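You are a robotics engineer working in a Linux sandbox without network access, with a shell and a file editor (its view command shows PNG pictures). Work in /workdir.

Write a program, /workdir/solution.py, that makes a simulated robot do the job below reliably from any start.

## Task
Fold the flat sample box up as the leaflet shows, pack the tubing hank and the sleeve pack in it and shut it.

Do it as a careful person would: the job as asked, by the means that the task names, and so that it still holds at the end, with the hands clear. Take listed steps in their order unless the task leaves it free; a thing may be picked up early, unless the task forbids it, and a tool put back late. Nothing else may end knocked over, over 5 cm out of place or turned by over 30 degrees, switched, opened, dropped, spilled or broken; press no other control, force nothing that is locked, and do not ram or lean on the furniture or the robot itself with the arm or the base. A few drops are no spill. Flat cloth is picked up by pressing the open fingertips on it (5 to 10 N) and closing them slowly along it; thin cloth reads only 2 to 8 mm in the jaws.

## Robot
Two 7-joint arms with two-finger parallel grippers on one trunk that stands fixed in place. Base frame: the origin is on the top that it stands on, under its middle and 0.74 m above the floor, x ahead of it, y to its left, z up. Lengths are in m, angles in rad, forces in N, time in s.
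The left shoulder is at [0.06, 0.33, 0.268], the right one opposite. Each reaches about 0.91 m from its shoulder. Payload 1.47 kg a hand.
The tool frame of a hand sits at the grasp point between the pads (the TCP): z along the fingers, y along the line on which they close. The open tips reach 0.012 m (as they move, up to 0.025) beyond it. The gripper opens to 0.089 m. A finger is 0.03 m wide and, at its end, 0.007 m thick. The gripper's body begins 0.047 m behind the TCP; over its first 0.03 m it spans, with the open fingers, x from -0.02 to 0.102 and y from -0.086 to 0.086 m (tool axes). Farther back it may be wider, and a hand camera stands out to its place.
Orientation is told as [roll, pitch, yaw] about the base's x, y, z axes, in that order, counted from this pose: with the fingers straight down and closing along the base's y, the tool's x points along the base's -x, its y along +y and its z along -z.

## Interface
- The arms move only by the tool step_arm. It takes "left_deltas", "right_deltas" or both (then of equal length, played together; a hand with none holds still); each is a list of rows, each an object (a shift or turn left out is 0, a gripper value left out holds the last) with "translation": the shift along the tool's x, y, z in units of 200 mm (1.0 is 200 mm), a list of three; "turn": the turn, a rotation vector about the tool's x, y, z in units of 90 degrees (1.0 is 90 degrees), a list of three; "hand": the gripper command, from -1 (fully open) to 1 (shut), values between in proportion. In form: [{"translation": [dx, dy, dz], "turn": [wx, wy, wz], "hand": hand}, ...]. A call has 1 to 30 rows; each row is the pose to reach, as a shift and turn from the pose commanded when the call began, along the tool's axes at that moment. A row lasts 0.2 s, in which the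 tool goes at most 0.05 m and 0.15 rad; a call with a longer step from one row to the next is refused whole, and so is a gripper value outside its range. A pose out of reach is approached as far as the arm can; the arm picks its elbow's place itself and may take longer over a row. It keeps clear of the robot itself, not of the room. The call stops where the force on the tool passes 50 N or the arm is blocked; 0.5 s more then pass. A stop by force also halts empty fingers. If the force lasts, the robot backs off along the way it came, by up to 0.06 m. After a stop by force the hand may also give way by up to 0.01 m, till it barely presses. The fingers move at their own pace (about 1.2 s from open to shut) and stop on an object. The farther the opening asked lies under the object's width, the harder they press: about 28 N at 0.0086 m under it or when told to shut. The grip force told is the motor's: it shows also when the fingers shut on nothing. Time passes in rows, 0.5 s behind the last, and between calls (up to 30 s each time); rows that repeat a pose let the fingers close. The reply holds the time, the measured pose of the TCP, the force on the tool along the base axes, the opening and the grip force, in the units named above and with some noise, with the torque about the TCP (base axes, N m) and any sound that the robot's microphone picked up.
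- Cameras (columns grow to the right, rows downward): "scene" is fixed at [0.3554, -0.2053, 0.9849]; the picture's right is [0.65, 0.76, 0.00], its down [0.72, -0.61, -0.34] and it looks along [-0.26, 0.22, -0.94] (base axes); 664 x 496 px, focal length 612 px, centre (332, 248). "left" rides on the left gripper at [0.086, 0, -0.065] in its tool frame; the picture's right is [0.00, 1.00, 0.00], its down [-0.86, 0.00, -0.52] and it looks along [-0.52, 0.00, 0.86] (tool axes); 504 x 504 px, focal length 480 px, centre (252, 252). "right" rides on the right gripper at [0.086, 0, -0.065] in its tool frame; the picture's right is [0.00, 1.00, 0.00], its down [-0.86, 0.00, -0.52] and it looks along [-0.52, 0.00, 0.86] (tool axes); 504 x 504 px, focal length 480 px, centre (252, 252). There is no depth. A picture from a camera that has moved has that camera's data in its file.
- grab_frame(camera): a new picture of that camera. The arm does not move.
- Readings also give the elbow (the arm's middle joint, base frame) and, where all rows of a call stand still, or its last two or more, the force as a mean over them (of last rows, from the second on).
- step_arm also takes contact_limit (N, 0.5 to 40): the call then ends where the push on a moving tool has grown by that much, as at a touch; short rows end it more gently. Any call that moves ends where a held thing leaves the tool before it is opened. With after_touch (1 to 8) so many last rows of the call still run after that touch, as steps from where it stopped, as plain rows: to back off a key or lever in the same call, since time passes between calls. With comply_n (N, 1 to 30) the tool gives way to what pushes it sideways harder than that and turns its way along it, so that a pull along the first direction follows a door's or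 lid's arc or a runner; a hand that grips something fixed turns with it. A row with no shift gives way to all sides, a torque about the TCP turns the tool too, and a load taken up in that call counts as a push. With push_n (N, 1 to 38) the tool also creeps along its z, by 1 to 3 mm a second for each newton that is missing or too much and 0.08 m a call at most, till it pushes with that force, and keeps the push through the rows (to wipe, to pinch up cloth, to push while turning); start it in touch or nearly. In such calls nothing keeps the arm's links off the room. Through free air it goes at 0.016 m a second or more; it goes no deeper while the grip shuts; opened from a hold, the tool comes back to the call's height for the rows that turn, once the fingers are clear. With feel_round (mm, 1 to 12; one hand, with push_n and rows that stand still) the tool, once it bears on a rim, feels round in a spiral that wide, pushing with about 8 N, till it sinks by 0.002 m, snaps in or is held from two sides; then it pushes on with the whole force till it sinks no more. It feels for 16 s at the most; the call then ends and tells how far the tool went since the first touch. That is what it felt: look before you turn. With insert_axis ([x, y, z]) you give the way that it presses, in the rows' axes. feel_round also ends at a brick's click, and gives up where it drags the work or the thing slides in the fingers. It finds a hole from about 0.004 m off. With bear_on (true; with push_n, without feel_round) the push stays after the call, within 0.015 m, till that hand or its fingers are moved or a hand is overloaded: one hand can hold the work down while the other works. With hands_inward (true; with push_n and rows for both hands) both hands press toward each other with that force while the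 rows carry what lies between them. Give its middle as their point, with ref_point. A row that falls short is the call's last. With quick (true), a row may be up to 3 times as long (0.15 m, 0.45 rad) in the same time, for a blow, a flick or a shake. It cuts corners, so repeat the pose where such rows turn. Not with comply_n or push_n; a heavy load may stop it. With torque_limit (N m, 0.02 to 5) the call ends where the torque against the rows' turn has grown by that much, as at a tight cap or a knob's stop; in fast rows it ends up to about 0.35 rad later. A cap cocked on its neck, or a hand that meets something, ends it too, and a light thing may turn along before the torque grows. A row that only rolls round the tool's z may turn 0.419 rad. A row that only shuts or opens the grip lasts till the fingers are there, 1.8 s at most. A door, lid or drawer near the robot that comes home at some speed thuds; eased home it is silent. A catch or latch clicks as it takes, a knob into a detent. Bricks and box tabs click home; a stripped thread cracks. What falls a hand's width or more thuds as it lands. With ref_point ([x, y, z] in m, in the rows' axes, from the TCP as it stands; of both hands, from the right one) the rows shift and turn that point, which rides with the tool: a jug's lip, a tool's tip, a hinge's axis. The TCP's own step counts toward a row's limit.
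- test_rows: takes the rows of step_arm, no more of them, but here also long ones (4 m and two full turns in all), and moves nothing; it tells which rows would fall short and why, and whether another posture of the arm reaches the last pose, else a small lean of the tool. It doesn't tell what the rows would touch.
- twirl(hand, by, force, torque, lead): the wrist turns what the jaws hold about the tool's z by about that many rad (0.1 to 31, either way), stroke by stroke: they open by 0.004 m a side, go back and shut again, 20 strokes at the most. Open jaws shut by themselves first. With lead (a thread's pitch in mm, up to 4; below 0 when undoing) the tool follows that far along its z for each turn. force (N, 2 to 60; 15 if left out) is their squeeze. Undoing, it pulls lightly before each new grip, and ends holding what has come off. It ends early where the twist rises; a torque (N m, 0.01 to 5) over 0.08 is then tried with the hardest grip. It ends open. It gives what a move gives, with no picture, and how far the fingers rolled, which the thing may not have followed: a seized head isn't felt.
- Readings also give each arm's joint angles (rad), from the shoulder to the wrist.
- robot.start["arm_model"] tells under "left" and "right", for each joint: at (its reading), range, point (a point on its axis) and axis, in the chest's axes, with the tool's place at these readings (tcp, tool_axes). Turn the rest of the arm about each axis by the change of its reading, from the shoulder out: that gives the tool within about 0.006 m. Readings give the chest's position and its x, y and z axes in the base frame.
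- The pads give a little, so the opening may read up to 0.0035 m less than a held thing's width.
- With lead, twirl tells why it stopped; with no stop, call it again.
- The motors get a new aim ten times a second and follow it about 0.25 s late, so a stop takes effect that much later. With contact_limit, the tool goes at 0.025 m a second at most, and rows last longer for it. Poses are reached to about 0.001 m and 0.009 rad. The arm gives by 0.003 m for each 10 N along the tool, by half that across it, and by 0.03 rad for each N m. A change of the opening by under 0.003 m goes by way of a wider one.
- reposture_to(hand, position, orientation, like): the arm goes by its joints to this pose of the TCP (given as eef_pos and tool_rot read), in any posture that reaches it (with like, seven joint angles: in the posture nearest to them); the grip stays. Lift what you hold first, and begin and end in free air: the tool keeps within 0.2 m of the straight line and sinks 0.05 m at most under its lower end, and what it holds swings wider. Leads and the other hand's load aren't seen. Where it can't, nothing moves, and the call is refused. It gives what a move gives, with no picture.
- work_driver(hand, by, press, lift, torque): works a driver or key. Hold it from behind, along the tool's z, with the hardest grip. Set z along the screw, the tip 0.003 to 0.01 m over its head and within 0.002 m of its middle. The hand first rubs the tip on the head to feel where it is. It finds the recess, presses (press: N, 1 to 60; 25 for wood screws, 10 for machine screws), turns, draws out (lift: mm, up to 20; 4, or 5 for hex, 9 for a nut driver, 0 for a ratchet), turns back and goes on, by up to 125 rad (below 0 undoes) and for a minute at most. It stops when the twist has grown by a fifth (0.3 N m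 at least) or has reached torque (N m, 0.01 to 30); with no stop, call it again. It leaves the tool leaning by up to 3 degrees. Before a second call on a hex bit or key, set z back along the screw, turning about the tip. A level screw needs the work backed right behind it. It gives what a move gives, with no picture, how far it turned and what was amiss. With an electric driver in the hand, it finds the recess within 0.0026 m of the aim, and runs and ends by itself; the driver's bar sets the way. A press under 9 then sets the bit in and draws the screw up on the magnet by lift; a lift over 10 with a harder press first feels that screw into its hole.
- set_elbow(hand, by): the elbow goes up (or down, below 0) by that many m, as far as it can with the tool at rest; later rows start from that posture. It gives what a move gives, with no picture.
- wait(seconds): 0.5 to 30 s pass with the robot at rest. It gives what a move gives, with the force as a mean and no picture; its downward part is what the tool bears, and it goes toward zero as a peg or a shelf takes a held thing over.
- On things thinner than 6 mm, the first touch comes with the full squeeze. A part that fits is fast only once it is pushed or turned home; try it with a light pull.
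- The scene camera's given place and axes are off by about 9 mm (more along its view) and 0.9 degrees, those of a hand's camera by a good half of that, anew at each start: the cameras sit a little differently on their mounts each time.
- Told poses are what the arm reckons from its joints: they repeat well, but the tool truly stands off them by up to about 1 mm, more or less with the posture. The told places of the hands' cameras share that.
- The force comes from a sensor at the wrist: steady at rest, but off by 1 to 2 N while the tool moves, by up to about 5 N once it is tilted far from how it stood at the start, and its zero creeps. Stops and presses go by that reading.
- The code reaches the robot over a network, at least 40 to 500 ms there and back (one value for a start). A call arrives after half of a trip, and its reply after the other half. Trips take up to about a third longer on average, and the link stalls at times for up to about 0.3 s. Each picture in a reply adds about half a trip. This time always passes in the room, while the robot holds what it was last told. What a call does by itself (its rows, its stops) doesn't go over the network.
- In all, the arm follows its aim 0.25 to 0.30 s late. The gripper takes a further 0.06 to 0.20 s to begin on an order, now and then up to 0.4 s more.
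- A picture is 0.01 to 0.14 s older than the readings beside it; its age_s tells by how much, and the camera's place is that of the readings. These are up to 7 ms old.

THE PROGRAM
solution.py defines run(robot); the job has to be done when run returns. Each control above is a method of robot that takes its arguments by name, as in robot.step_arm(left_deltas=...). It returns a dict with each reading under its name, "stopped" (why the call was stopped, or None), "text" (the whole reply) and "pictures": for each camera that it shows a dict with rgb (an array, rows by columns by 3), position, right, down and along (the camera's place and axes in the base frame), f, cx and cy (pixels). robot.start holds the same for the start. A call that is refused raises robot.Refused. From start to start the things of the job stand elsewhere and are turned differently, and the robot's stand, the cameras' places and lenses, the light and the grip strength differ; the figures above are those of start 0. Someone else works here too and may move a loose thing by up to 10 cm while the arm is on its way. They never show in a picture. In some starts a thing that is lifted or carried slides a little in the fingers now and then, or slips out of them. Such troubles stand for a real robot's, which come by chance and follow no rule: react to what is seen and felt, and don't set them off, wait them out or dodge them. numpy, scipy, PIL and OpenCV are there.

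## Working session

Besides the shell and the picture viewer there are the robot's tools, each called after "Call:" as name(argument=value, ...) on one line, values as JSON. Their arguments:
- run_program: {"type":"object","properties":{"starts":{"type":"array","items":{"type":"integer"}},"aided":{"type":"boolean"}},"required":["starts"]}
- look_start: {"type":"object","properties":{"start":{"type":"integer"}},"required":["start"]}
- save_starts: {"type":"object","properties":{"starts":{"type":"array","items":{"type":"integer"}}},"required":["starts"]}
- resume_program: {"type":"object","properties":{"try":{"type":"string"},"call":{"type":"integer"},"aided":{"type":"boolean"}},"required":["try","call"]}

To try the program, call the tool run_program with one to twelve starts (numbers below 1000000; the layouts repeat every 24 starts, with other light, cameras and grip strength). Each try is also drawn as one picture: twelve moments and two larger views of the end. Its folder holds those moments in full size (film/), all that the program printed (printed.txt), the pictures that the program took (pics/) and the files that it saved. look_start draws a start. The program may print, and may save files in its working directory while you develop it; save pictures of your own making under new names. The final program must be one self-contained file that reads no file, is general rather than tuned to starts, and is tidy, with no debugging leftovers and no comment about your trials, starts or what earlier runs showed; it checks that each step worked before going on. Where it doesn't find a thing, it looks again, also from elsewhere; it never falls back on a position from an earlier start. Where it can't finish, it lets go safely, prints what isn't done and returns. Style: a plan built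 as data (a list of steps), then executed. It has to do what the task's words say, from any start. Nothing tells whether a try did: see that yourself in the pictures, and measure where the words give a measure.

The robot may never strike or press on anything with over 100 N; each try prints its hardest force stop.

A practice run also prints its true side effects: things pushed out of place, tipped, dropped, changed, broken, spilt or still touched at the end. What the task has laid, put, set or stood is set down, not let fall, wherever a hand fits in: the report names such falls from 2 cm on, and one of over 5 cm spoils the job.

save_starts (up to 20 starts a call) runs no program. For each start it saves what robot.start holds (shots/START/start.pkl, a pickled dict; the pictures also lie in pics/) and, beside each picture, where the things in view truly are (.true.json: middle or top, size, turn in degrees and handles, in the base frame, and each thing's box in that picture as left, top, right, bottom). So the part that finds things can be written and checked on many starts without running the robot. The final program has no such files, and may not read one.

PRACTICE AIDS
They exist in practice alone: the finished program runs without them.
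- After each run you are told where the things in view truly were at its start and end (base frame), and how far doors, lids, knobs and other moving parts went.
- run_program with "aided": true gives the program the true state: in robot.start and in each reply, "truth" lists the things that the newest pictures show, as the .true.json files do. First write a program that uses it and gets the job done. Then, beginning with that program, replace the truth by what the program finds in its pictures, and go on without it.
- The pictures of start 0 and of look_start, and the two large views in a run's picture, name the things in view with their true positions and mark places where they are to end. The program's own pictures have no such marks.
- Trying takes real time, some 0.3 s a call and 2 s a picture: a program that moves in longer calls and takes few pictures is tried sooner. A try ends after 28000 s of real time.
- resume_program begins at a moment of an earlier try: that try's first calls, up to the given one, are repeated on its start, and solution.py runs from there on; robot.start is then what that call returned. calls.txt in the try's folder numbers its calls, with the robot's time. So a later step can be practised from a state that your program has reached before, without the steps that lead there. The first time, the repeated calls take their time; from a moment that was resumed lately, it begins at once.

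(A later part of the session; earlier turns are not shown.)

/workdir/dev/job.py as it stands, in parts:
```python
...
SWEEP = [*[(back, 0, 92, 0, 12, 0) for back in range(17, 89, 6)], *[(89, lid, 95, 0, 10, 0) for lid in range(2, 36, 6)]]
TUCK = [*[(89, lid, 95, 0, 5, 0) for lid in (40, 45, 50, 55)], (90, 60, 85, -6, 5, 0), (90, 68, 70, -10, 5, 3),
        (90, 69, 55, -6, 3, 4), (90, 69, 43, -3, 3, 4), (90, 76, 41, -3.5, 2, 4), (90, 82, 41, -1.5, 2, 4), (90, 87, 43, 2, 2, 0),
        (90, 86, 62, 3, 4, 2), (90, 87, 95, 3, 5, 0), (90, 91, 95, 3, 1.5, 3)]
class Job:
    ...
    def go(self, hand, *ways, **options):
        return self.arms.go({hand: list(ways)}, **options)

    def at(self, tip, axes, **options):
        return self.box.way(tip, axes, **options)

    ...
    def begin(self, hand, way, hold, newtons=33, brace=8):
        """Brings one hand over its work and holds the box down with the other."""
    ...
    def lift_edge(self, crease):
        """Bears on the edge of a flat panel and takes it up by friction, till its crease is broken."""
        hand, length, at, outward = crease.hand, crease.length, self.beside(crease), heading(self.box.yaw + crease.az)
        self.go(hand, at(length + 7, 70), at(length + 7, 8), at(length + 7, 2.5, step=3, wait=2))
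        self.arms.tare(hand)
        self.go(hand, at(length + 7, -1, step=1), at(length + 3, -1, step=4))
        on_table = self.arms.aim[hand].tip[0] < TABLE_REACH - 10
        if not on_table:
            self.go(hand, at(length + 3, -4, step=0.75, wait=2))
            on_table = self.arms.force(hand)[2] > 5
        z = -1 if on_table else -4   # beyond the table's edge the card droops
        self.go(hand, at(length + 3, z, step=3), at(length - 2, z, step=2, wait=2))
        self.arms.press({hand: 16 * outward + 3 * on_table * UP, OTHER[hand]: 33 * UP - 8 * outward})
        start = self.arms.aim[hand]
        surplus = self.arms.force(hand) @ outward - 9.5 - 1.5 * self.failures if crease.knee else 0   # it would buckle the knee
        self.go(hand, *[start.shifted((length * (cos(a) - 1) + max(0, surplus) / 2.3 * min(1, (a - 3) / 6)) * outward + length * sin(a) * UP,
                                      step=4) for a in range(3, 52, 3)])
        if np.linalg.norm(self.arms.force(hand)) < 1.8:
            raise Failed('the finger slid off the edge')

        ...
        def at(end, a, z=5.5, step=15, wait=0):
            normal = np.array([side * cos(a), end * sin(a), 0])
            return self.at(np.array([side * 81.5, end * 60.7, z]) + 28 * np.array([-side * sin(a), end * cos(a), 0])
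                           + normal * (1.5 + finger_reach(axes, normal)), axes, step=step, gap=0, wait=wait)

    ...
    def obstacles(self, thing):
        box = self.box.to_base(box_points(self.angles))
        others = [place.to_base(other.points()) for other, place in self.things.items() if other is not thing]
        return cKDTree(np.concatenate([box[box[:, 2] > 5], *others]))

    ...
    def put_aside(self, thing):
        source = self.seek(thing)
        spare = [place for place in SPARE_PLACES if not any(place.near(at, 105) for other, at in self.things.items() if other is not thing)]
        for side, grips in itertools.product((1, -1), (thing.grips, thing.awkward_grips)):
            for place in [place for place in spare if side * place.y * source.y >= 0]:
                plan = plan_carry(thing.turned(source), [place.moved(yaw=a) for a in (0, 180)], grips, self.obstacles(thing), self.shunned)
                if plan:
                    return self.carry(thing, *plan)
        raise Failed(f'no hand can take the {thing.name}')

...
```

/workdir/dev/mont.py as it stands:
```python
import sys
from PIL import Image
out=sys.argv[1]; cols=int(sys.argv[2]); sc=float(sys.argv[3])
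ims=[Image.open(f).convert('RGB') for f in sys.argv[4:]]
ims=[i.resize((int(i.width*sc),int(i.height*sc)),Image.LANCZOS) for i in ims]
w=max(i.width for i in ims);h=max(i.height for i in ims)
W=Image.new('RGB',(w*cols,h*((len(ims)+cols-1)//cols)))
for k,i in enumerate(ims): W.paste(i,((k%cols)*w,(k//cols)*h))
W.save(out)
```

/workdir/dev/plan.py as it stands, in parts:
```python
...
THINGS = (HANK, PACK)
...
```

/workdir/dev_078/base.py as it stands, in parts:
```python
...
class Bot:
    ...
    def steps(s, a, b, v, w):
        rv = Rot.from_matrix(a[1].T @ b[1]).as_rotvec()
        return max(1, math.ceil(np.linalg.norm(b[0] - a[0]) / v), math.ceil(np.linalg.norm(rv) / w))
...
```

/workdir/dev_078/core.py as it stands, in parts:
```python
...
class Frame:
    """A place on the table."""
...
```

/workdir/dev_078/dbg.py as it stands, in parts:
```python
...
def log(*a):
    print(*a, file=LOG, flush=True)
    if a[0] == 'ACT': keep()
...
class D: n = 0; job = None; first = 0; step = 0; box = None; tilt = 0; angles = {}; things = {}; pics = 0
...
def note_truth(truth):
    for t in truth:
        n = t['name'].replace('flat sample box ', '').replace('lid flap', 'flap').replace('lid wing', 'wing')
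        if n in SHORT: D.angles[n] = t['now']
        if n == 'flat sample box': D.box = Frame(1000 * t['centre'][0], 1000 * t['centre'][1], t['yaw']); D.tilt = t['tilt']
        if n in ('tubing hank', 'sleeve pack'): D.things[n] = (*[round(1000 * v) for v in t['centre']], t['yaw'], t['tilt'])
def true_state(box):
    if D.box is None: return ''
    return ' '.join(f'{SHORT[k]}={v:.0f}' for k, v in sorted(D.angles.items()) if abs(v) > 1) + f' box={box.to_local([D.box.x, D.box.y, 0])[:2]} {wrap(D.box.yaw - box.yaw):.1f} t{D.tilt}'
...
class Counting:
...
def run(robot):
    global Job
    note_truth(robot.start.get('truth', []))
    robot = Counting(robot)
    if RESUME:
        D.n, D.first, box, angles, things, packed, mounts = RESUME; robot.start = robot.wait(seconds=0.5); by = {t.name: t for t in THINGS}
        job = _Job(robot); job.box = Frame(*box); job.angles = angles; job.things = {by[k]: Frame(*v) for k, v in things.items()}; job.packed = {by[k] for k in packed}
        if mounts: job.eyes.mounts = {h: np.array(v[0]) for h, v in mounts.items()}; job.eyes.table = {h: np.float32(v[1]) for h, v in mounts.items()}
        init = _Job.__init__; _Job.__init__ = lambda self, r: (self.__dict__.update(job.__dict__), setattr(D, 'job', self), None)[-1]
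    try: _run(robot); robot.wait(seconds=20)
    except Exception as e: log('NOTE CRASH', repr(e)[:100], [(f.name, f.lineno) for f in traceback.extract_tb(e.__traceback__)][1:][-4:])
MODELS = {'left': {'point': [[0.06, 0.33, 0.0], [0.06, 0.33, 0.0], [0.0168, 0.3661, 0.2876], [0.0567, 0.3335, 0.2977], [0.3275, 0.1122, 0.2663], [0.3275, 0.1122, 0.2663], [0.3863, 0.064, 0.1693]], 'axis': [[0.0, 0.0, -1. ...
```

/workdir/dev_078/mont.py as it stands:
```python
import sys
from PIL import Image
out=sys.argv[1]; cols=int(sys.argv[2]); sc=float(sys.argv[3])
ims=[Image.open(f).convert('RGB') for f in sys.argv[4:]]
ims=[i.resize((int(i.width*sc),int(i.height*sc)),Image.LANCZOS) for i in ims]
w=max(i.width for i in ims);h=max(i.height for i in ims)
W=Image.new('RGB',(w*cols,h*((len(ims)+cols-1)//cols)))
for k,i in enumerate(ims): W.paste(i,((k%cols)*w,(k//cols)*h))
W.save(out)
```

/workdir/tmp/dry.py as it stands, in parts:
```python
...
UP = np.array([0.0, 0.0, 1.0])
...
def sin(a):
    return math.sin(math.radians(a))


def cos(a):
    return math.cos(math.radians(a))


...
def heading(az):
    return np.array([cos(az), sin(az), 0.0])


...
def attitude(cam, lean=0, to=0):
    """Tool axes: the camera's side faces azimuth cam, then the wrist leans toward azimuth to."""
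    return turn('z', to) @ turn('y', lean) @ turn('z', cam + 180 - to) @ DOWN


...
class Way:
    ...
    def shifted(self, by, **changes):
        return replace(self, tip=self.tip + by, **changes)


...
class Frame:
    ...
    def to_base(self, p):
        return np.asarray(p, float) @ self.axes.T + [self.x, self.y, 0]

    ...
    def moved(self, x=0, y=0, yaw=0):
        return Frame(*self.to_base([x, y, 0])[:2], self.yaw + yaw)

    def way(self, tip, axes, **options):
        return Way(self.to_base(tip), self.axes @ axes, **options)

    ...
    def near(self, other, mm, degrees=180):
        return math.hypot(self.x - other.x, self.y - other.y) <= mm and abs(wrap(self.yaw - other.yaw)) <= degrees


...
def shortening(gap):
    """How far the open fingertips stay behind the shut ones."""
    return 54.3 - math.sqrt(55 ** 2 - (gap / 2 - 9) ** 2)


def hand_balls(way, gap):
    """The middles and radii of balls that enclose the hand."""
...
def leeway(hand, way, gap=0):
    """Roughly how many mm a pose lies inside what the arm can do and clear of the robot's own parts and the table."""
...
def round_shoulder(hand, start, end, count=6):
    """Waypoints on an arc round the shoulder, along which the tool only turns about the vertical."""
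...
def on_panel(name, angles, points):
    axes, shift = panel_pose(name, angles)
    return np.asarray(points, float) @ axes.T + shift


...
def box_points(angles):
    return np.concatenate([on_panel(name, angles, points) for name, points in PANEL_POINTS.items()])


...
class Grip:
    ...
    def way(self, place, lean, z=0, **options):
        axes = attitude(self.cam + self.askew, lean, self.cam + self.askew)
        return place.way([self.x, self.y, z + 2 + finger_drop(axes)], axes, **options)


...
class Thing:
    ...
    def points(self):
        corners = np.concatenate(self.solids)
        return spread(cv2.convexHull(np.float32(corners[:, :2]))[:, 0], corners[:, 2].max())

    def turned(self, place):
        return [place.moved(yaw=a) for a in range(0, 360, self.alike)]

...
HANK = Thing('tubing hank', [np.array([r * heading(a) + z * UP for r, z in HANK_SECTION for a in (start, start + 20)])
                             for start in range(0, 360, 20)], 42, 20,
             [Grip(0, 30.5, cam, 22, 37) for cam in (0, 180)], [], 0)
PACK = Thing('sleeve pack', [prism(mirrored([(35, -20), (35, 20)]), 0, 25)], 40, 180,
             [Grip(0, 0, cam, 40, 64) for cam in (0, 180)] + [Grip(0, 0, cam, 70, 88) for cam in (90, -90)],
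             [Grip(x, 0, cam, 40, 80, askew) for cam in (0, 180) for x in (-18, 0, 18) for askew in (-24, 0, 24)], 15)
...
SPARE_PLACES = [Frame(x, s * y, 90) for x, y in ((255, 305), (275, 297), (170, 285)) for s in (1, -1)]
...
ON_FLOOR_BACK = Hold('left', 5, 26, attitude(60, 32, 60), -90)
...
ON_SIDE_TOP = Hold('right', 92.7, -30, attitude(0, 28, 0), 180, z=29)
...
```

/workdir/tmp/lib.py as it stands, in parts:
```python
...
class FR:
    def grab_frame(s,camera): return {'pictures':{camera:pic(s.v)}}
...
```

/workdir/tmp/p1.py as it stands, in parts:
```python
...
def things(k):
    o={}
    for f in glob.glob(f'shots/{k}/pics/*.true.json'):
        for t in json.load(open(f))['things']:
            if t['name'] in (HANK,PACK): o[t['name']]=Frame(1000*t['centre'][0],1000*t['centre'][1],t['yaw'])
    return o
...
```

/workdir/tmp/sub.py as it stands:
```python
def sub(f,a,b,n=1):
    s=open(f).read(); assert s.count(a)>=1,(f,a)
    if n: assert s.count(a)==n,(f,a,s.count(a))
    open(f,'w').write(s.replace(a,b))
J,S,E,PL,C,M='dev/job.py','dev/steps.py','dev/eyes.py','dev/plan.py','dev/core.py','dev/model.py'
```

```bash
cd /workdir && for s in 17 0 3; do echo == $s; grep "ACT shut_lid" -A20 runs/079_start$s/log.txt | head -19 | tail -14 | cut -c1-230; done
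```

```text
== 17
#531 1051s | r [91.7 -30.2 39.5] e[-1. -0.2 -0.7] F[-0.3 0.4 -0.1] g0.0
#532 1053s | r [92.4 -29.8 34.3] e[-0.3 0.2 1.1] F[-0.2 -0.7 4.2] g0.0
#533 1055s | r [92.3 -29.8 33.9] e[4.2 3.2 7.7] F[2.5 2. 17.3] g0.0
#534 1057s | r [92.1 -29.7 33.5] e[5.5 3.7 10.6] F[2.8 -0.1 24.7] g0.0
#536 1064s | l [10.3 -11.2 119.7] e[0.3 0.9 0. ] F[0.9 1.5 0.9] g77.0
#537 1065s | l [9.8 -20.5 114.9] e[-0.2 0.5 -0.2] F[0.8 1.1 1.2] g77.0
#538 1071s | l [9.7 -25.2 53.4] e[-0.3 -1.4 3.2] F[-0.7 -2.3 5.7] g78.8
#539 1077s | l [10.3 -23.4 42.7] e[0.3 12.7 2. ] F[-1.2 1.2 4.1] g77.7 stopped in row 27 (left hand): the held thing left the tool; the commanded pose is now the measured one
#540 1079s | r [91.8 -30.1 33.5] e[5.3 3.3 10.5] F[1.8 -1.5 25. ] g0.0
#541 1080s | l [9.6 -26.5 43. ] e[-0.4 42.9 8.2] F[-1.4 2.5 5.2] g78.1 stopped in row 3 (left hand): the force on the tool changed by as much as was asked; the commanded pose now lies on the row's line, as far along as the tool go
NOTE shut_lid the lid caught on something
#542 1082s | l [9.5 -26.1 44.4] e[-0.1 0.4 1.4] F[-0.2 -0.1 1.4] g88.8
#543 1084s | l [-15.2 -24.9 201.4] e[-0.1 -0. -1.6] F[0.1 -0.1 -0.1] g88.8 | r [115.5 -31.6 202.3] e[-0.9 -0.4 -0.7] F[-0.3 -0.6 0.1] g0.0
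#544 1089s | l [63. 185.2 265.8] e[0. 0. 0.] F[0.1 -0.1 0.1] g88.8
== 0
#460 901s | r [92.9 -30.2 81.7] e[0.2 -0.2 0.4] F[0.3 -1.6 -0.3] g0.0
#461 904s | r [93. -30.6 40.9] e[0.3 -0.6 0.6] F[0.2 -1.5 0. ] g0.0
#462 905s | r [93. -29.8 33.6] e[0.3 0.2 0.4] F[0.1 -0.2 0. ] g0.0
#463 908s | r [92.7 -29.9 33. ] e[4.5 2.9 7. ] F[2.2 2.5 14.3] g0.0
#464 910s | r [92.5 -30. 32.9] e[6.8 3.4 11.2] F[3.8 0.6 23.4] g0.0
#465 911s | r [92.4 -30. 32.7] e[6.3 3.5 11.9] F[1.7 -0. 26.6] g0.0
   CONFIRM True 0.52 2.5 0.3
#467 918s | l [10. -2.9 123.2] e[-0. -0.1 -0. ] F[0.9 2.2 -0.1] g76.3
#468 919s | l [9.6 -21.1 115.2] e[-0.4 -0.1 0.1] F[0.3 1.4 0.6] g76.3
#469 925s | l [9.4 -26. 52.8] e[-0.6 -2.2 2.6] F[-0.9 -2. 4.7] g78.1
#470 932s | l [10.4 -29.3 42.1] e[0.4 6.8 1.4] F[0.4 -1.4 2.5] g77.5 stopped in row 28 (left hand): the held thing left the tool; the commanded pose is now the measured one
#471 932s | r [86.8 -33.5 21.3] e[0.7 0. 0.5] F[0.1 -0.1 0. ] g0.0
#472 937s | l [10. -69.4 37.3] e[0. -0.1 2.6] F[-0.9 1.6 8.5] g80.0
#473 939s | l [10. -62.1 54.6] e[0. -104.4 -68.3] F[0.8 -0.2 0.8] g88.7 stopped in row 6 (left hand): the held thing left the tool; the commanded pose is now the measured one
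== 3
#444 961s | r [91.9 -30. 81.3] e[-0.8 -0. 0. ] F[0.4 -0.7 -0.6] g0.0
#445 964s | r [91.9 -30. 40.7] e[-0.8 -0. 0.5] F[0.2 -0.2 -0.3] g0.0
#446 966s | r [92.9 -29.6 34.7] e[0.2 0.4 1.5] F[1.3 -0.1 2.9] g0.0
#447 968s | r [92.5 -29.5 34.3] e[4.1 3.3 8.4] F[2.6 0.2 17.5] g0.0
#448 970s | r [92.5 -29.5 34.2] e[5.7 4.5 11.7] F[2.8 1.8 25.8] g0.0
   CONFIRM True 0.53 3.1 -1.0
#450 977s | l [10.3 -12. 119.5] e[0.3 0.1 -0.2] F[0.4 0.5 1.2] g76.5
#451 978s | l [10.1 -20.9 115. ] e[0.1 0.1 -0.1] F[-0.1 0. 1.4] g76.5
#452 985s | l [10. -24.7 52.8] e[-0. -0.9 2.7] F[-2.3 -3.1 5.8] g78.5
#453 991s | l [9.9 -19. 39.7] e[-0.1 17. -1. ] F[-0.5 -1.4 2.5] g76.5 stopped in row 26 (left hand): the held thing left the tool; the commanded pose is now the measured one
#454 992s | r [92.3 -30. 33.7] e[5.5 4. 11.2] F[2.7 -0.1 24.5] g0.0
#455 998s | l [10.7 -69.9 34.3] e[0.7 -0.5 -0.4] F[-0.3 -0.8 2.1] g76.5
#456 1000s | l [9.9 41.9 122. ] e[-0.1 -0.4 -0.9] F[-0.3 -0.9 0.8] g76.5
#457 1003s | l [10.8 41.5 205.7] e[0.9 -0.4 -0.4] F[-0.2 -0.7 0.6] g76.5 | r [91.7 -29.7 205.8] e[-0.4 0.4 -0.3] F[-0.1 -0. 0.3] g0.0
```

```bash
cd /workdir && cat > dev/mkx.sh <<'P'
#!/bin/bash
# mkx.sh extra.py  try:call ... ; builds a solution that resumes at any of these moments (told apart by the robot's time) and runs experiment(job, robot)
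cd /workdir; X=$1; shift
{ cat dev/core.py dev/model.py dev/plan.py dev/eyes.py dev/job.py dev/steps.py dev/dbg.py
echo "STATES = {"
for m in "$@"; do t=${m%:*}; c=${m#*:}
 tm=$(python3 -c "
import re,sys
for l in open('runs/$t/calls.txt'):
    if re.match(r'\s*$c\b',l): print(re.findall(r'(\d+\.\d+)',l)[0]); break")
 echo "  $tm: $(grep "^($c, " runs/$t/state.txt | tail -1),"
done; echo "}"
cat <<'Q'
def run(robot):
    note_truth(robot.start.get('truth', []))
    D.n, D.first, box, angles, things, packed, mounts = STATES[min(STATES, key=lambda t: abs(t - robot.start['time']))]
    robot = Counting(robot); D.n -= 1; robot.start = robot.wait(seconds=0.5); by = {t.name: t for t in THINGS}
    job = Job(robot); job.box = Frame(*box); job.angles = angles; job.things = {by[k]: Frame(*v) for k, v in things.items()}; job.packed = {by[k] for k in packed}
    job.eyes.mounts = {h: np.array(v[0]) for h, v in mounts.items()}; job.eyes.table = {h: np.float32(v[1]) for h, v in mounts.items()}
    D.step = D.first
    def spy(*cams, keys=None):
        D.angles = {}
        for c in cams or ('scene',): note_truth(robot._r.grab_frame(camera=c).get('truth', [])); D.pics += 1
        log(f'   SPY pic{D.pics}', true_state(job.box))
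    job.spy = spy
    try: experiment(job, robot)
    except Exception as e: log('NOTE CRASH', repr(e)[:100], [(f.name, f.lineno) for f in traceback.extract_tb(e.__traceback__)][1:][-4:])
Q
cat $X; } > solution.py; python3 -m py_compile solution.py; grep -A$# "^STATES" solution.py | cut -c1-60; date
P
head -3 runs/079_start6/calls.txt; grep -E "^ *22[5-7]\b" runs/079_start6/calls.txt | cut -c1-150; cut -c1-20 runs/079_start6/state.txt | tr '\n' ' '; cut -c1-20 runs/079_start4/state.txt | tr '\n' ' '; grep "ACT roll_in" -A22 runs/079_start18/log.txt | sed -n 29,42p | cut -c1-130
```

```text
1 4.2 s reposture_to
2 6.9 s reposture_to
3 7.7 s step_arm
225 437.5 s grab_frame
226 437.6 s grab_frame
227 440.7 s step_arm
(0, 0, None, {'front (22, 1, (166.6507590 (46, 1, (166.5801530 (62, 1, (241.5634262 (92, 2, (242.5109326 (121, 3, (242.801955 (141, 4, (243.017442 (161, 5, (243.690630 (176, 5, (239.826397 (200, 5, (240.462965 (226, 6, (240.250053 (244, 6, (240.225434 (270, 7, (241.165311 (285, 7, (209.121691 (312, 8, (209.445467 (338, 9, (209.682162 (366, 10, (209.62721 (386, 11, (209.77853 (403, 12, (209.94116 (429, 13, (209.77268 (455, 14, (209.81591 (0, 0, None, {'front (22, 1, (166.3440171 (46, 1, (166.3138002 (64, 1, (242.0879920 (93, 2, (242.9656225 (122, 3, (243.177110 (142, 4, (241.138060 (162, 5, (237.082858 (177, 5, (239.127573 (200, 5, (238.942779 (220, 6, (238.893913 (238, 6, (239.627622 (264, 7, (239.480879 (279, 7, (207.840913 (306, 8, (207.421695 (332, 9, (207.580194 (360, 10, (208.08945 (379, 11, (208.37524 (396, 12, (208.13130 (422, 13, (208.00866 (438, 13, (208.24803 (464, 14, (208.23503 (487, 14, (203.26301 (502, 14, (208.46743 (511, 14, (208.51531 (530, 14, (205.01484 (545, 14, (208.62409 #307 637s | r [-9.1 -51. 15.4] e[0.9 0.5 1.4] F[-1. -2. 3.9] g29.5
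#308 639s | r [-8.2 -52.9 11.9] e[1.8 -0.4 9.9] F[-0.8 -1.4 2.2] g31.0 stopped in row 6 (right hand): the held thing left the tool
#309 641s | l [5. 25.4 10. ] e[-1.2 -1. 8.8] F[0.3 6.4 32.1] g0.0 q[154 -43 -95 171 44 -36 98]
#310 642s | r [-8.9 -52.9 3.3] e[1.1 -0.4 1.3] F[1.2 -3.6 4.6] g31.0
#311 645s | r [-9.4 -56.5 3.5] e[0.6 1. 0. ] F[1.5 -0.3 0.8] g24.1
#312 647s | r [-9.5 -58.8 3.7] e[0.5 1.2 0.2] F[-0.7 1.7 4.5] g20.2
#313 648s | r [-9.6 -61.2 3.7] e[0.4 -0.7 0.2] F[-2.1 -1.5 6.7] g15.1
#314 650s | r [-9.7 -62. 3.7] e[0.3 -1.5 0.2] F[-0.2 -3.6 4.3] g13.3
#315 652s | r [-10.5 -59.7 3.1] e[-0.5 0.8 -0.4] F[0. -1.2 0.7] g88.9
NOTE roll_in the inner wall did not go down
#316 655s | l [5.1 30.6 139.2] e[-0.7 -0.1 -0.8] F[-0.1 0. 0.4] g0.0 | r [-11.5 -66. 139.7] e[0.2 -0.2 -0.3] F[-0.3 -0. -0.2] g88.
#317 658s | r [-48.1 -116.8 266. ] e[0. 0. 0.] F[-0.4 0. 0. ] g88.9
#318 660s | l [107. 82.7 265.6] e[0. 0. 0.] F[-0.3 -0.1 0.2] g0.0
#319 662s | l [107.4 83.1 265.1] e[0.4 0.4 -0.5] F[-0. 0.1 0.2] g88.9
```

```bash
cd /workdir && grep "ACT pack sleeve" -A24 runs/079_start8/log.txt | grep -E "NOTE|FIND|ACT" | head -14 | cut -c1-170;  grep "ACT pack sleeve" -A30 runs/079_start0/log.txt | grep -E "NOTE|FIND|ACT" | head -14 | cut -c1-170; grep -E "^\((429|454), " runs/079_start8/state.txt | cut -c1-900
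```

```text
ACT pack sleeve pack   
   FIND sleeve pack [253.8 305.   89.9] (255, 305, 13, -90.0, 0) 
   FIND sleeve pack [253.8 305.1  90. ] (255, 305, 13, -90.0, 0) 
NOTE carry left Grip(x=0, y=0, cam=90, width=70, opening=88, askew=0) 10 270 270 17
   FIND sleeve pack [255.3 306.2  89.5] (255, 305, 13, -90.0, 0) 
NOTE hold 332 [0. 1. 1.] 70.0
NOTE hold 332 [0. 1. 1.] 70.0
NOTE pack the sleeve pack had to be laid where a hand can take it to the box
ACT pack sleeve pack   
   FIND sleeve pack [253.6 304.4  90.3] (254, 305, 13, -90.0, 0) 
   FIND sleeve pack [253.6 304.5  90.1] (254, 305, 13, -90.0, 0) 
NOTE carry left Grip(x=0, y=0, cam=90, width=70, opening=88, askew=0) 10 270 270 17
   FIND sleeve pack [254.1 305.7  90.1] (254, 305, 13, -90.0, 0) 
NOTE hold 333 [0. 1. 1.] 70.0
ACT pack sleeve pack   
   FIND sleeve pack [255.6 305.   90.4] (255, 305, 13, 90.0, 0) 
   FIND sleeve pack [255.7 305.   90.5] (255, 305, 13, 90.0, 0) 
NOTE carry left Grip(x=0, y=0, cam=90, width=70, opening=88, askew=0) 10 271 270 17
   FIND sleeve pack [255.8 304.8  90.3] (255, 305, 13, 90.0, 0) 
NOTE hold 374 [0. 1. 1.] 70.1
NOTE hold 374 [0. 0. 1.] 70.1
NOTE pack the sleeve pack had to be laid where a hand can take it to the box
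   FIND sleeve pack [264. 311. 120.] (256, 304, 13, 90.0, 0) 
ACT pack sleeve pack   
   FIND sleeve pack [255.9 304.3  90.4] (256, 304, 13, 90.0, 0) 
NOTE carry left Grip(x=0, y=0, cam=90, width=70, opening=88, askew=0) 10 270 90 149
   FIND sleeve pack [255.9 304.5  90.2] (256, 304, 13, 90.0, 0) 
NOTE hold 384 [0. 1. 2.] 70.1
(429, 13, (208.34226990242263, -58.716709901234694, 0.5019651485685034), {'front wall': 91.11106623308976, 'wall top': 82.22766225926647, 'inner wall': 95.0, 'back wall': 33.16466859770148, 'lid': 8.57101703786241, 'flap': 56.3126534276229, 'right side': 88.78915161168923, 'right front ear': 84.54545169169349, 'right back ear': 95.8406426728089, 'right wing': 93.92915536049337, 'left side': 91.27061470609071, 'left front ear': 92.74899582106647, 'left back ear': 90.53572556057289, 'left wing': 94.07377729942202}, {'tubing hank': (179.54463379882944, -53.72441417456406, 0.1659965901413025), 'sleeve pack': (258.7209340452822, 301.9891692287143, 102.83514225088007)}, ['tubing hank'], {'left': ([1.9885686596463634, -0.024614684868103386, -10.208840618045576, -3.23238323839309, 6.070674266580765, 0.535303552978707], [4.939416885375977, 4.849078178405762, 4.644092559814453]), 'right': ([2.8666
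(454, 13, (208.14196828990606, -58.65167179298546, 0.46308747492727104), {'front wall': 91.20417235520219, 'wall top': 82.14918940462353, 'inner wall': 95.0, 'back wall': 33.152013615823165, 'lid': 8.632013370746956, 'flap': 56.31023481626505, 'right side': 88.83407710813617, 'right front ear': 84.64725838191117, 'right back ear': 95.82428208618789, 'right wing': 94.27314976856425, 'left side': 91.48155962069335, 'left front ear': 92.74899582106647, 'left back ear': 90.71608229383686, 'left wing': 94.14211040209827}, {'tubing hank': (179.45168794043173, -53.65615430344799, 0.9526469603244959), 'sleeve pack': (258.2232108391788, 302.10267047776944, 102.38957828819093)}, ['tubing hank'], {'left': ([1.9885686596463634, -0.024614684868103386, -10.208840618045576, -3.23238323839309, 6.070674266580765, 0.535303552978707], [4.939416885375977, 4.849078178405762, 4.644092559814453]), 'right': ([2
```

```bash
cd /workdir && cat > tmp/p1.py <<'P'
import ast,sys
src=''.join(open(f'dev/{f}.py').read() for f in ('core','model','plan')); exec(src)
def state(run,c):
    for l in open(f'runs/{run}/state.txt'):
        if l.startswith(f'({c}, '): return ast.literal_eval(l)
for run,c in (('079_start8',429),('079_start0',404),('079_start3',413),('079_start6',429)):
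    s=state(run,c); box=Frame(*s[2]); ang=s[3]; hank=Frame(*s[4]['tubing hank']); print(run,np.round(s[2],1),np.round(s[4]['tubing hank']),{k:round(v) for k,v in ang.items() if k in('right side','back wall','lid','right back ear','right front ear')})
    pts=box.to_base(box_points(ang)); obs=cKDTree(np.concatenate([pts[pts[:,2]>5],hank.to_base(HANK.points())]))
    src_=Frame(255,305,90)
    for lean in (0,10,20,28,-15):
      for grip in PACK.grips:
        for source in PACK.turned(src_):
          st=grip.way(source,lean); f=min(leeway('left',st,grip.opening),leeway('left',st.shifted(70*UP),grip.opening))
          if f<-5: continue
          for yaw in (90,-90):
            goal=box.moved(44,2,yaw); end=grip.way(goal,lean); arc=round_shoulder('left',st.shifted(150*UP),end.shifted(150*UP))
            least=min(leeway('left',w,grip.width) for w in (*arc,end)); pl,ra=hand_balls(end.shifted(3*UP),grip.width+9); fr=(obs.query(pl)[0]-ra+2)
            if least>-5 and fr.min()>-4 and grip.cam in (0,90): print('  ',lean,grip.cam,source.yaw,yaw,round(f),round(least),round(fr.min(),1),fr.argmin())
P
python3 tmp/p1.py
```

```text
079_start8 [208.3 -58.7   0.5] [180. -54.   0.] {'back wall': 33, 'lid': 9, 'right side': 89, 'right front ear': 85, 'right back ear': 96}
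   10 0 270 90 5 18 -2.8 7
   10 0 270 -90 5 55 -2.9 11
   10 90 270 90 40 65 -0.2 11
   10 90 270 -90 40 85 -0.4 4
   20 0 90 90 4 25 -3.0 9
   20 0 90 -90 4 49 -2.4 0
   20 0 270 90 25 25 -3.0 9
   20 0 270 -90 25 66 -2.4 0
   20 90 270 90 86 36 -0.1 11
   20 90 270 -90 86 109 -0.4 11
   28 0 90 -90 18 53 -2.0 11
   28 0 270 -90 45 68 -2.0 11
   28 90 270 90 92 9 -0.6 14
   28 90 270 -90 92 92 -0.2 11
   -15 0 90 90 14 5 -3.1 9
   -15 0 90 -90 14 61 -2.8 0
   -15 0 270 90 -3 5 -3.1 9
   -15 0 270 -90 -3 47 -2.8 0
079_start0 [ 2.081e+02 -6.060e+01  2.000e-01] [182. -61.   0.] {'back wall': 37, 'lid': 1, 'right side': 95, 'right front ear': 90, 'right back ear': 88}
   10 90 270 -90 40 85 -2.2 1
   20 0 90 90 4 25 -3.9 9
   20 0 270 90 25 25 -3.9 9
   20 90 270 90 86 35 -3.4 10
   28 90 270 90 92 9 -1.9 10
   -15 0 90 -90 14 61 -3.7 11
   -15 0 270 -90 -3 47 -3.7 11
079_start3 [ 2.077e+02 -5.830e+01 -2.000e-01] [181. -60.  -7.] {'back wall': 37, 'lid': 3, 'right side': 89, 'right front ear': 88, 'right back ear': 89}
   10 90 270 90 40 64 0.7 11
   10 90 270 -90 40 85 0.6 4
   20 0 90 90 4 27 -2.2 7
   20 0 270 90 25 27 -2.2 7
   20 90 270 90 86 36 0.8 11
   20 90 270 -90 86 109 0.8 4
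   28 90 270 90 92 9 -0.6 14
   28 90 270 -90 92 92 1.1 4
   -15 0 90 -90 14 61 -3.2 2
   -15 0 270 -90 -3 47 -3.2 2
079_start6 [209.8 -59.1  -0.3] [184. -58.  -1.] {'back wall': 36, 'lid': 3, 'right side': 88, 'right front ear': 88, 'right back ear': 90}
   10 90 270 90 40 66 1.1 11
   10 90 270 -90 40 85 0.9 4
   20 0 90 90 4 27 -3.3 9
   20 0 270 90 25 27 -3.3 9
   20 90 270 90 86 37 1.1 11
   20 90 270 -90 86 109 1.1 11
   28 90 270 90 92 10 -0.6 14
   28 90 270 -90 92 92 0.8 11
   -15 0 90 -90 14 61 -3.6 2
   -15 0 270 -90 -3 47 -3.6 2
```

```bash
cd /workdir && python3 - <<'P'
exec(open('tmp/sub.py').read())
sub(J,"box = self.box.to_base(box_points(self.angles))\n","box = self.box.to_base(box_points({name: 90 if angle > 78 else angle for name, angle in self.angles.items()}))\n")
sub(J,"""        spare = [place for place in SPARE_PLACES if not any(place.near(at, 105) for other, at in self.things.items() if other is not thing)]
""","""        spare = [place for place in SPARE_PLACES if not any(place.near(at, 12 if other is thing else 105) for other, at in self.things.items())]
""")
sub(J,"- 9.5 - 1.5 * self.failures","- 11.5 - 1.5 * self.failures")
P
cat > dev/z1.py <<'P'
def experiment(self, robot):
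    if D.first == 6:
        gap = 29
        def astride(y, z, lean, **options):
            middle = np.array([-10, y + gap / 2 * cos(lean), z + gap / 2 * sin(lean)])
            return self.at(middle, attitude(0, lean, -90), gap=gap, **options)
        self.begin('right', astride(-150, 50, 55), ON_FLOOR_BACK)
        self.go('right', astride(-150, 50, 55), astride(-135, 28, 55), astride(-110, 26, 55, step=10), astride(-67, 27, 55, step=4, wait=2))
        self.spy('left', 'scene')
        for y, z, lean in ((-66.5, 24, 42), (-66, 20, 33), (-65.7, 17.5, 24), (-65.5, 15, 15), (-66, 14, 0)):
            self.go('right', astride(y, z, lean, step=2)); self.spy('left', 'scene')
    else:
        gap = 76
        def astride(back, lid, along, lean, step=40, wait=0):
            axes, angles = attitude(180, lean, 90), {'back wall': back, 'lid': lid}
            if back + lid + lean < 90:
                rear = on_panel('lid', angles, [10, 222, 0]) + (118 - along) * axes[:, 2]
            else:
                rear = on_panel('lid', angles, [10, 103 + along, 0])
            return self.at(rear - gap / 2 * axes[:, 1] + shortening(gap) * axes[:, 2], axes, gap=gap, step=step, wait=wait)
        back, lid = self.angles['back wall'] - 8, max(0, self.angles['lid'] - 8)
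        start = astride(back, lid, 92, 0).shifted(8 * heading(self.box.yaw + 90))
        self.begin('left', start, ON_SIDE_TOP, 27, 2)
        self.spy('left', 'scene', 'right')
        self.go('left', start, *[astride(row[0], max(lid, row[1]), *row[2:]) for row in SWEEP if row[0] > back + 2])
        self.go('left', *[astride(*row) for row in TUCK[:6]], contact_limit=16); self.spy('scene', 'right')
        for row in TUCK[6:]:
            ok = self.go('left', astride(*row), contact_limit=16); self.spy('scene', 'right')
            if not ok: break
P
bash dev/mkx.sh dev/z1.py 079_start6:226 079_start4:464
```

```text
STATES = {
  437.6: (226, 6, (240.2500534360817, -6.149561230490159, 37
  947.8: (464, 14, (208.2350378401128, -59.28812701454254, 0
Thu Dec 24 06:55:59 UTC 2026
```

Call:
resume_program(try="runs/079_start6", call=226, aided=true)

```text
start 6: the program ran to its end; ended at 467 s after 28 calls; force stops 0; side effects: flat box is still touched; flat box front is still touched; flat box inner is still touched; picture: runs/080_start6/film.png
truly, at the start (base frame, m): flat sample box middle [0.165, -0.048, 0.002], turned 106.0 degrees; tubing hank middle [0.252, -0.227, 0.009], turned 100.0 degrees; flat sample box inside top [0.164, -0.049, 0.003], turned 106.0 degrees; sleeve pack middle [0.113, 0.159, 0.013], turned -71.0 degrees; flat sample box inner wall middle [0.29, -0.013, 0.002], turned to 0.0 degrees (shut 90.0, open 0.0); flat sample box wall top middle [0.268, -0.019, 0.002], turned to -0.0 degrees (shut 90.0, open 0.0); flat sample box right front ear middle [0.219, 0.072, 0.002], turned to -0.0 degrees (shut 90.0, open 0.0); flat sample box front wall middle [0.246, -0.025, 0.002], turned to -0.0 degrees (shut 90.0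, open 0.0); flat sample box left front ear middle [0.275, -0.122, 0.002], turned to -0.0 degrees (shut 90.0, open 0.0); flat sample box right side middle [0.138, 0.049, 0.002], turned to 0.0 degrees (shut 90.0, open 0.0)
truly, at the end (base frame, m): flat sample box middle [0.24, -0.006, 0.001], turned 38.0 degrees; tubing hank middle [0.252, -0.227, 0.009], turned 100.0 degrees; flat sample box inside top [0.239, -0.005, 0.003], turned 38.0 degrees; sleeve pack middle [0.253, 0.304, 0.013], turned -90.0 degrees; flat sample box wall top middle [0.278, -0.054, 0.04], turned to 99.2 degrees (shut 90.0, open 0.0); flat sample box inner wall middle [0.267, -0.04, 0.026], turned to 34.4 degrees (shut 90.0, open 0.0); flat sample box front wall middle [0.28, -0.057, 0.021], turned to 90.6 degrees (shut 90.0, open 0.0); flat sample box right back ear middle [0.249, 0.078, 0.02], turned to 89.1 degrees (shut 90.0, open 0.0); flat sample box back wall middle [0.189, 0.06, 0.001], turned to 0.3 degrees (shut 90.0, open 0.0); flat sample box left back ear middle [0.156, 0.005, 0.021], turned to 89.5 degrees (shut 90.0, open 0.0); flat sample box right side middle [0.304, 0.043, 0.021], turned to 92.0 degrees (shut 90.0, open 0.0); flat sample box left side middle [0.176, -0.056, 0.021], turned to 90.6 degrees (shut 90.0, open 0.0); flat sample box lid middle [0.141, 0.121, 0.002], turned to -0.1 degrees (shut 90.0, open 0.0); flat sample box left lid wing middle [0.067, 0.067, 0.002], turned to 0.0 degrees (shut 90.0, open 0.0); flat sample box lid flap middle [0.095, 0.18, 0.002], turned to -0.0 degrees (shut 90.0, open 0.0); leaflet middle [-0.209, -0.032, 0.133], turned 84.0 degrees
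truly, parts that move: flat sample box inner wall turns from 90 (shut) to 0 (open) degrees: 0 at the start, -0.6 to 34.4 on the way, 34.4 at the end; flat sample box wall top turns from 90 (shut) to 0 (open) degrees: -0 at the start, -1 to 99.5 on the way, 99.2 at the end; flat sample box right front ear turns from 90 (shut) to 0 (open) degrees: -0 at the start, -74.8 to 143.4 on the way, 91.5 at the end; flat sample box front wall turns from 90 (shut) to 0 (open) degrees: -0 at the start, -0 to 91.2 on the way, 90.6 at the end; flat sample box left front ear turns from 90 (shut) to 0 (open) degrees: -0 at the start, -74.6 to 147 on the way, 90.1 at the end; flat sample box right side turns from 90 (shut) to 0 (open) degrees: 0 at the start, -0.1 to 159.3 on the way, 92 at the end; flat sample box left side turns from 90 (shut) to 0 (open) degrees: 0 at the start, 0 to 159.2 on the way, 90.6 at the end; flat sample box left back ear turns from 90 (shut) to 0 (open) degrees: 0 at the start, -74.5 to 113.9 on the way, 89.5 at the end
```

Call:
resume_program(try="runs/079_start4", call=464, aided=true)

```text
start 4: the program ran to its end; ended at 1007 s after 45 calls; force stops 0; side effects: flat box lid is still touched; picture: runs/081_start4/film.png
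truly, at the start (base frame, m): flat sample box middle [0.165, -0.039, 0.002], turned 110.0 degrees; tubing hank middle [0.261, -0.258, 0.009], turned 168.0 degrees; flat sample box inside top [0.164, -0.04, 0.003], turned 110.0 degrees; sleeve pack middle [0.207, 0.204, 0.013], turned -92.0 degrees; flat sample box inner wall middle [0.286, 0.006, 0.002], turned to 0.0 degrees (shut 90.0, open 0.0); flat sample box wall top middle [0.265, -0.002, 0.002], turned to -0.0 degrees (shut 90.0, open 0.0); flat sample box front wall middle [0.244, -0.01, 0.002], turned to -0.0 degrees (shut 90.0, open 0.0); flat sample box right front ear middle [0.21, 0.085, 0.002], turned to -0.0 degrees (shut 90.0, open 0.0); flat sample box left front ear middle [0.28, -0.104, 0.002], turned to -0.0 degrees (shut 90.0, open 0.0); flat sample box left side middle [0.2, -0.134, 0.002], turned to 0.0 degrees (shut 90.0, open 0.0); flat sample box right side middle [0.13, 0.056, 0.002], turned to 0.0 degrees (shut 90.0, open 0.0); flat sample box left back ear middle [0.122, -0.162, 0.002], turned to 0.0 degrees (shut 90.0, open 0.0)
truly, at the end (base frame, m): flat sample box middle [0.199, -0.069, 0.002], turned -3.0 degrees; tubing hank middle [0.175, -0.065, 0.012], turned -125.0 degrees; sleeve pack middle [0.246, -0.07, 0.016], turned 88.0 degrees; flat sample box wall top middle [0.196, -0.13, 0.041], turned to 88.6 degrees (shut 90.0, open 0.0); flat sample box right side middle [0.28, -0.073, 0.021], turned to 92.0 degrees (shut 90.0, open 0.0); flat sample box lid flap middle [0.197, -0.122, 0.022], turned to 84.6 degrees (shut 90.0, open 0.0); flat sample box inner wall middle [0.197, -0.126, 0.022], turned to 90.4 degrees (shut 90.0, open 0.0); flat sample box right lid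 wing middle [0.276, -0.067, 0.024], turned to 93.1 degrees (shut 90.0, open 0.0); flat sample box front wall middle [0.196, -0.133, 0.021], turned to 89.2 degrees (shut 90.0, open 0.0); flat sample box right front ear middle [0.253, -0.132, 0.02], turned to 89.5 degrees (shut 90.0, open 0.0); flat sample box lid middle [0.2, -0.062, 0.039], turned to 94.7 degrees (shut 90.0, open 0.0); flat sample box right back ear middle [0.261, -0.011, 0.02], turned to 89.4 degrees (shut 90.0, open 0.0); flat sample box back wall middle [0.202, -0.004, 0.021], turned to 86.9 degrees (shut 90.0, open 0.0); flat sample box left back ear middle [0.143, -0.005, 0.021], turned to 89.3 degrees (shut 90.0, open 0.0); leaflet middle [-0.199, -0.025, 0.133], turned 92.0 degrees
truly, parts that move: flat sample box inner wall turns from 90 (shut) to 0 (open) degrees: 0 at the start, -1.2 to 107.9 on the way, 90.4 at the end; flat sample box wall top turns from 90 (shut) to 0 (open) degrees: -0 at the start, -0 to 99 on the way, 88.6 at the end; flat sample box front wall turns from 90 (shut) to 0 (open) degrees: -0 at the start, -0 to 90.9 on the way, 89.2 at the end; flat sample box right front ear turns from 90 (shut) to 0 (open) degrees: -0 at the start, -76.9 to 135.7 on the way, 89.5 at the end; flat sample box left front ear turns from 90 (shut) to 0 (open) degrees: -0 at the start, -72.2 to 127.7 on the way, 89.5 at the end; flat sample box left side turns from 90 (shut) to 0 (open) degrees: 0 at the start, 0 to 158.4 on the way, 90.1 at the end; flat sample box right side turns from 90 (shut) to 0 (open) degrees: 0 at the start, 0 to 159.9 on the way, 92 at the end; flat sample box left back ear turns from 90 (shut) to 0 (open) degrees: 0 at the start, -72.2 to 118.3 on the way, 89.3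 at the end
```

```bash
cd /workdir; tail -12 runs/080_start6/log.txt | cut -c1-170; ls runs/080_start6/pics | grep png | tr '\n' ' '; echo; tail -28 runs/081_start4/log.txt | cut -c1-190;  ls runs/081_start4/pics | grep png | tr '\n' ' '
```

```text
#236 459s | r [-10.4 -60.2 39.3] e[-0.4 -1.5 0.4] F[0.2 -2.4 1.5] g29.2
   SPY pic4 FW=91 IW=2 LBE=90 LFE=90 LS=90 RBE=89 RFE=90 RS=92 WT=53 box=[-0.1  0.3] 0.2 t0
#237 460s | r [-10. -57. 35.8] e[-0. -1.3 2.1] F[-1.5 -2.5 6.6] g29.5
   SPY pic6 FW=91 IW=5 LBE=90 LS=90 RBE=89 RFE=92 RS=92 WT=77 box=[-0.1  0.3] 0.2 t0
#238 462s | r [-9.9 -54.3 31.8] e[0.1 -0.4 3.9] F[-2.5 -0.8 10.3] g31.0
   SPY pic8 FW=91 IW=7 LBE=90 LS=90 RBE=89 RS=92 WT=98 box=[-0.1  0.3] 0.2 t0
#239 464s | r [-10. -51.9 29.4] e[0. 0.6 6.1] F[-4.4 2.2 19.6] g33.5
   SPY pic10 FW=91 IW=14 LBE=90 LS=90 RBE=89 RS=92 WT=99 box=[-0.1  0.3] 0.2 t0
#240 465s | r [-9.7 -50.8 26.6] e[0.3 0.6 7.9] F[-6.9 0.6 23.3] g35.6
   SPY pic12 FW=91 IW=23 LBE=90 LS=90 RBE=89 RS=92 WT=100 box=[-0.1  0.3] 0.2 t0
#241 466s | r [-9.5 -51.1 21.4] e[0.5 0.4 7.4] F[-7.1 -1.1 20.5] g36.7
   SPY pic14 FW=91 IW=34 LBE=90 LS=91 RBE=89 RS=92 WT=99 box=[-0.1  0.3] 0.2 t0
267_right.png 272_right.png 277_right.png 280_left.png 281_scene.png 283_left.png 284_scene.png 286_left.png 287_scene.png 289_left.png 290_scene.png 292_left.png 293_scene.png 295_left.png 296_scene.png 
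#469 961s | r [93. -30.2 81. ] e[0.3 -0.2 -0.3] F[-0.1 0.4 0.3] g0.0
#470 964s | r [92.7 -29.7 39.6] e[-0. 0.3 -0.6] F[0.3 0.6 0.2] g0.0
#471 966s | r [93.2 -29.9 33.4] e[0.5 0.1 0.2] F[-0.1 -0.1 2.6] g0.0
#472 968s | r [93. -29.9 33. ] e[4.9 2.8 7. ] F[2.5 0.6 15.4] g0.0
#473 970s | r [92.6 -29.8 32.9] e[6.6 4.2 10.9] F[3.5 1.5 23.8] g0.0
   SPY pic5 BW=36 FLAP=58 FW=89 IW=90 LBE=89 LFE=90 LS=90 LW=94 LID=4 RBE=89 RFE=90 RS=92 RW=94 WT=89 box=[-1.2  0.3] -0.5 t0
#475 978s | l [10. -11.7 119.2] e[-0. 0.4 -0.5] F[0.3 1.2 0.5] g76.3
#476 978s | l [9.9 -20.2 115.2] e[-0.1 0.8 0.1] F[0.5 0.6 1.6] g76.3
#477 984s | l [10.1 -35.3 54.6] e[0.1 1.1 0.5] F[0.1 -0.3 1.6] g76.0
   SPY pic7 BW=91 FLAP=58 FW=89 IW=90 LBE=90 LS=90 LW=94 LID=65 RBE=90 RFE=90 RS=92 RW=94 WT=89 box=[-2.2 -0.7] 0.5 t0
#478 986s | l [9.8 -24.9 53.2] e[-0.2 -1.1 3. ] F[-1. -2.7 5.3] g78.1
   SPY pic9 BW=83 FLAP=56 FW=89 IW=90 LBE=89 LS=90 LID=72 RBE=89 RFE=90 RS=92 RW=94 WT=89 box=[-2.2 -0.7] 0.5 t0
#479 989s | l [10.2 -12.3 48.8] e[0.2 0.9 1.1] F[-0.3 0.5 5.3] g79.6
   SPY pic11 BW=90 FLAP=101 FW=89 IW=90 LBE=90 LS=90 LID=62 RBE=90 RFE=90 RS=92 RW=94 WT=89 box=[-2.2 -0.7] 0.5 t0
#480 992s | l [10.1 -11.8 43.3] e[0.1 1.1 1.3] F[0. 0. 3.5] g79.2
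   SPY pic13 BW=90 FLAP=107 FW=89 IW=90 LBE=90 LS=90 LID=66 RBE=90 RFE=90 RS=92 RW=94 WT=89 box=[-2.2 -0.7] 0.5 t0
#481 994s | l [9.9 -13.6 39.6] e[-0.1 0.6 0.5] F[-1.3 0.1 3.2] g78.8
   SPY pic15 BW=91 FLAP=107 FW=89 IW=90 LBE=90 LS=90 LID=69 RBE=90 RFE=90 RS=92 RW=94 WT=89 box=[-2.2 -0.7] 0.5 t0
#482 996s | l [10.2 -16.2 38.5] e[0.2 0.9 0.5] F[-2. -0.3 3.3] g78.8
   SPY pic17 BW=91 FLAP=104 FW=89 IW=90 LBE=90 LS=90 LID=73 RBE=90 RFE=90 RS=92 RW=94 WT=89 box=[-2.2 -0.7] 0.5 t0
#483 998s | l [10.7 -20.9 40.7] e[0.7 15.2 -0. ] F[0.3 -0.4 2.8] g77.0 stopped in row 4 (left hand): the held thing left the tool; the commanded pose is now the measured one
#484 1000s | r [85.7 -34.2 21.2] e[-0.3 -0.1 -0.7] F[0.1 -0.2 0.1] g0.0
#485 1001s | l [9.4 -36. 40.1] e[-0.6 0.1 -0.6] F[0.2 0.3 1.2] g76.0
   SPY pic19 BW=86 FLAP=88 FW=89 IW=90 LBE=89 LS=90 LID=90 RBE=89 RFE=90 RS=92 RW=94 WT=89 box=[-8.3 -2.6] -2.5 t0
#486 1004s | l [9.1 -69.1 41.2] e[-0.9 0. -0.2] F[-0.3 0.5 0.8] g76.0
   SPY pic21 BW=86 FLAP=88 FW=89 IW=90 LBE=89 LID=90 RBE=89 RFE=90 RS=92 RW=94 WT=89 box=[-9.3 -9.6] -3.5 t0
#487 1007s | l [9.1 -69.4 34.2] e[-0.9 -0.1 -0.5] F[-0. -0.5 1.5] g76.0
   SPY pic23 BW=87 FLAP=85 FW=89 IW=90 LBE=89 LID=95 RBE=89 RFE=90 RS=92 RW=93 WT=89 box=[-9.3 -9.6] -3.5 t0
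520_right.png 525_left.png 531_left.png 532_left.png 533_scene.png 534_right.png 538_scene.png 539_right.png 541_scene.png 542_right.png 544_scene.png 545_right.png 547_scene.png 548_right.png 550_scene.png 551_right.png 553_scene.png 554_right.png 558_scene.png 559_right.png 561_scene.png 562_right.png 564_scene.png 565_right.png 
```

```bash
cd /workdir; python3 dev/mont.py tmp/m.png 3 0.8 runs/080_start6/pics/{283,289,295}_left.png runs/080_start6/pics/{284,290,296}_scene.png
```

```text
(no output)
```

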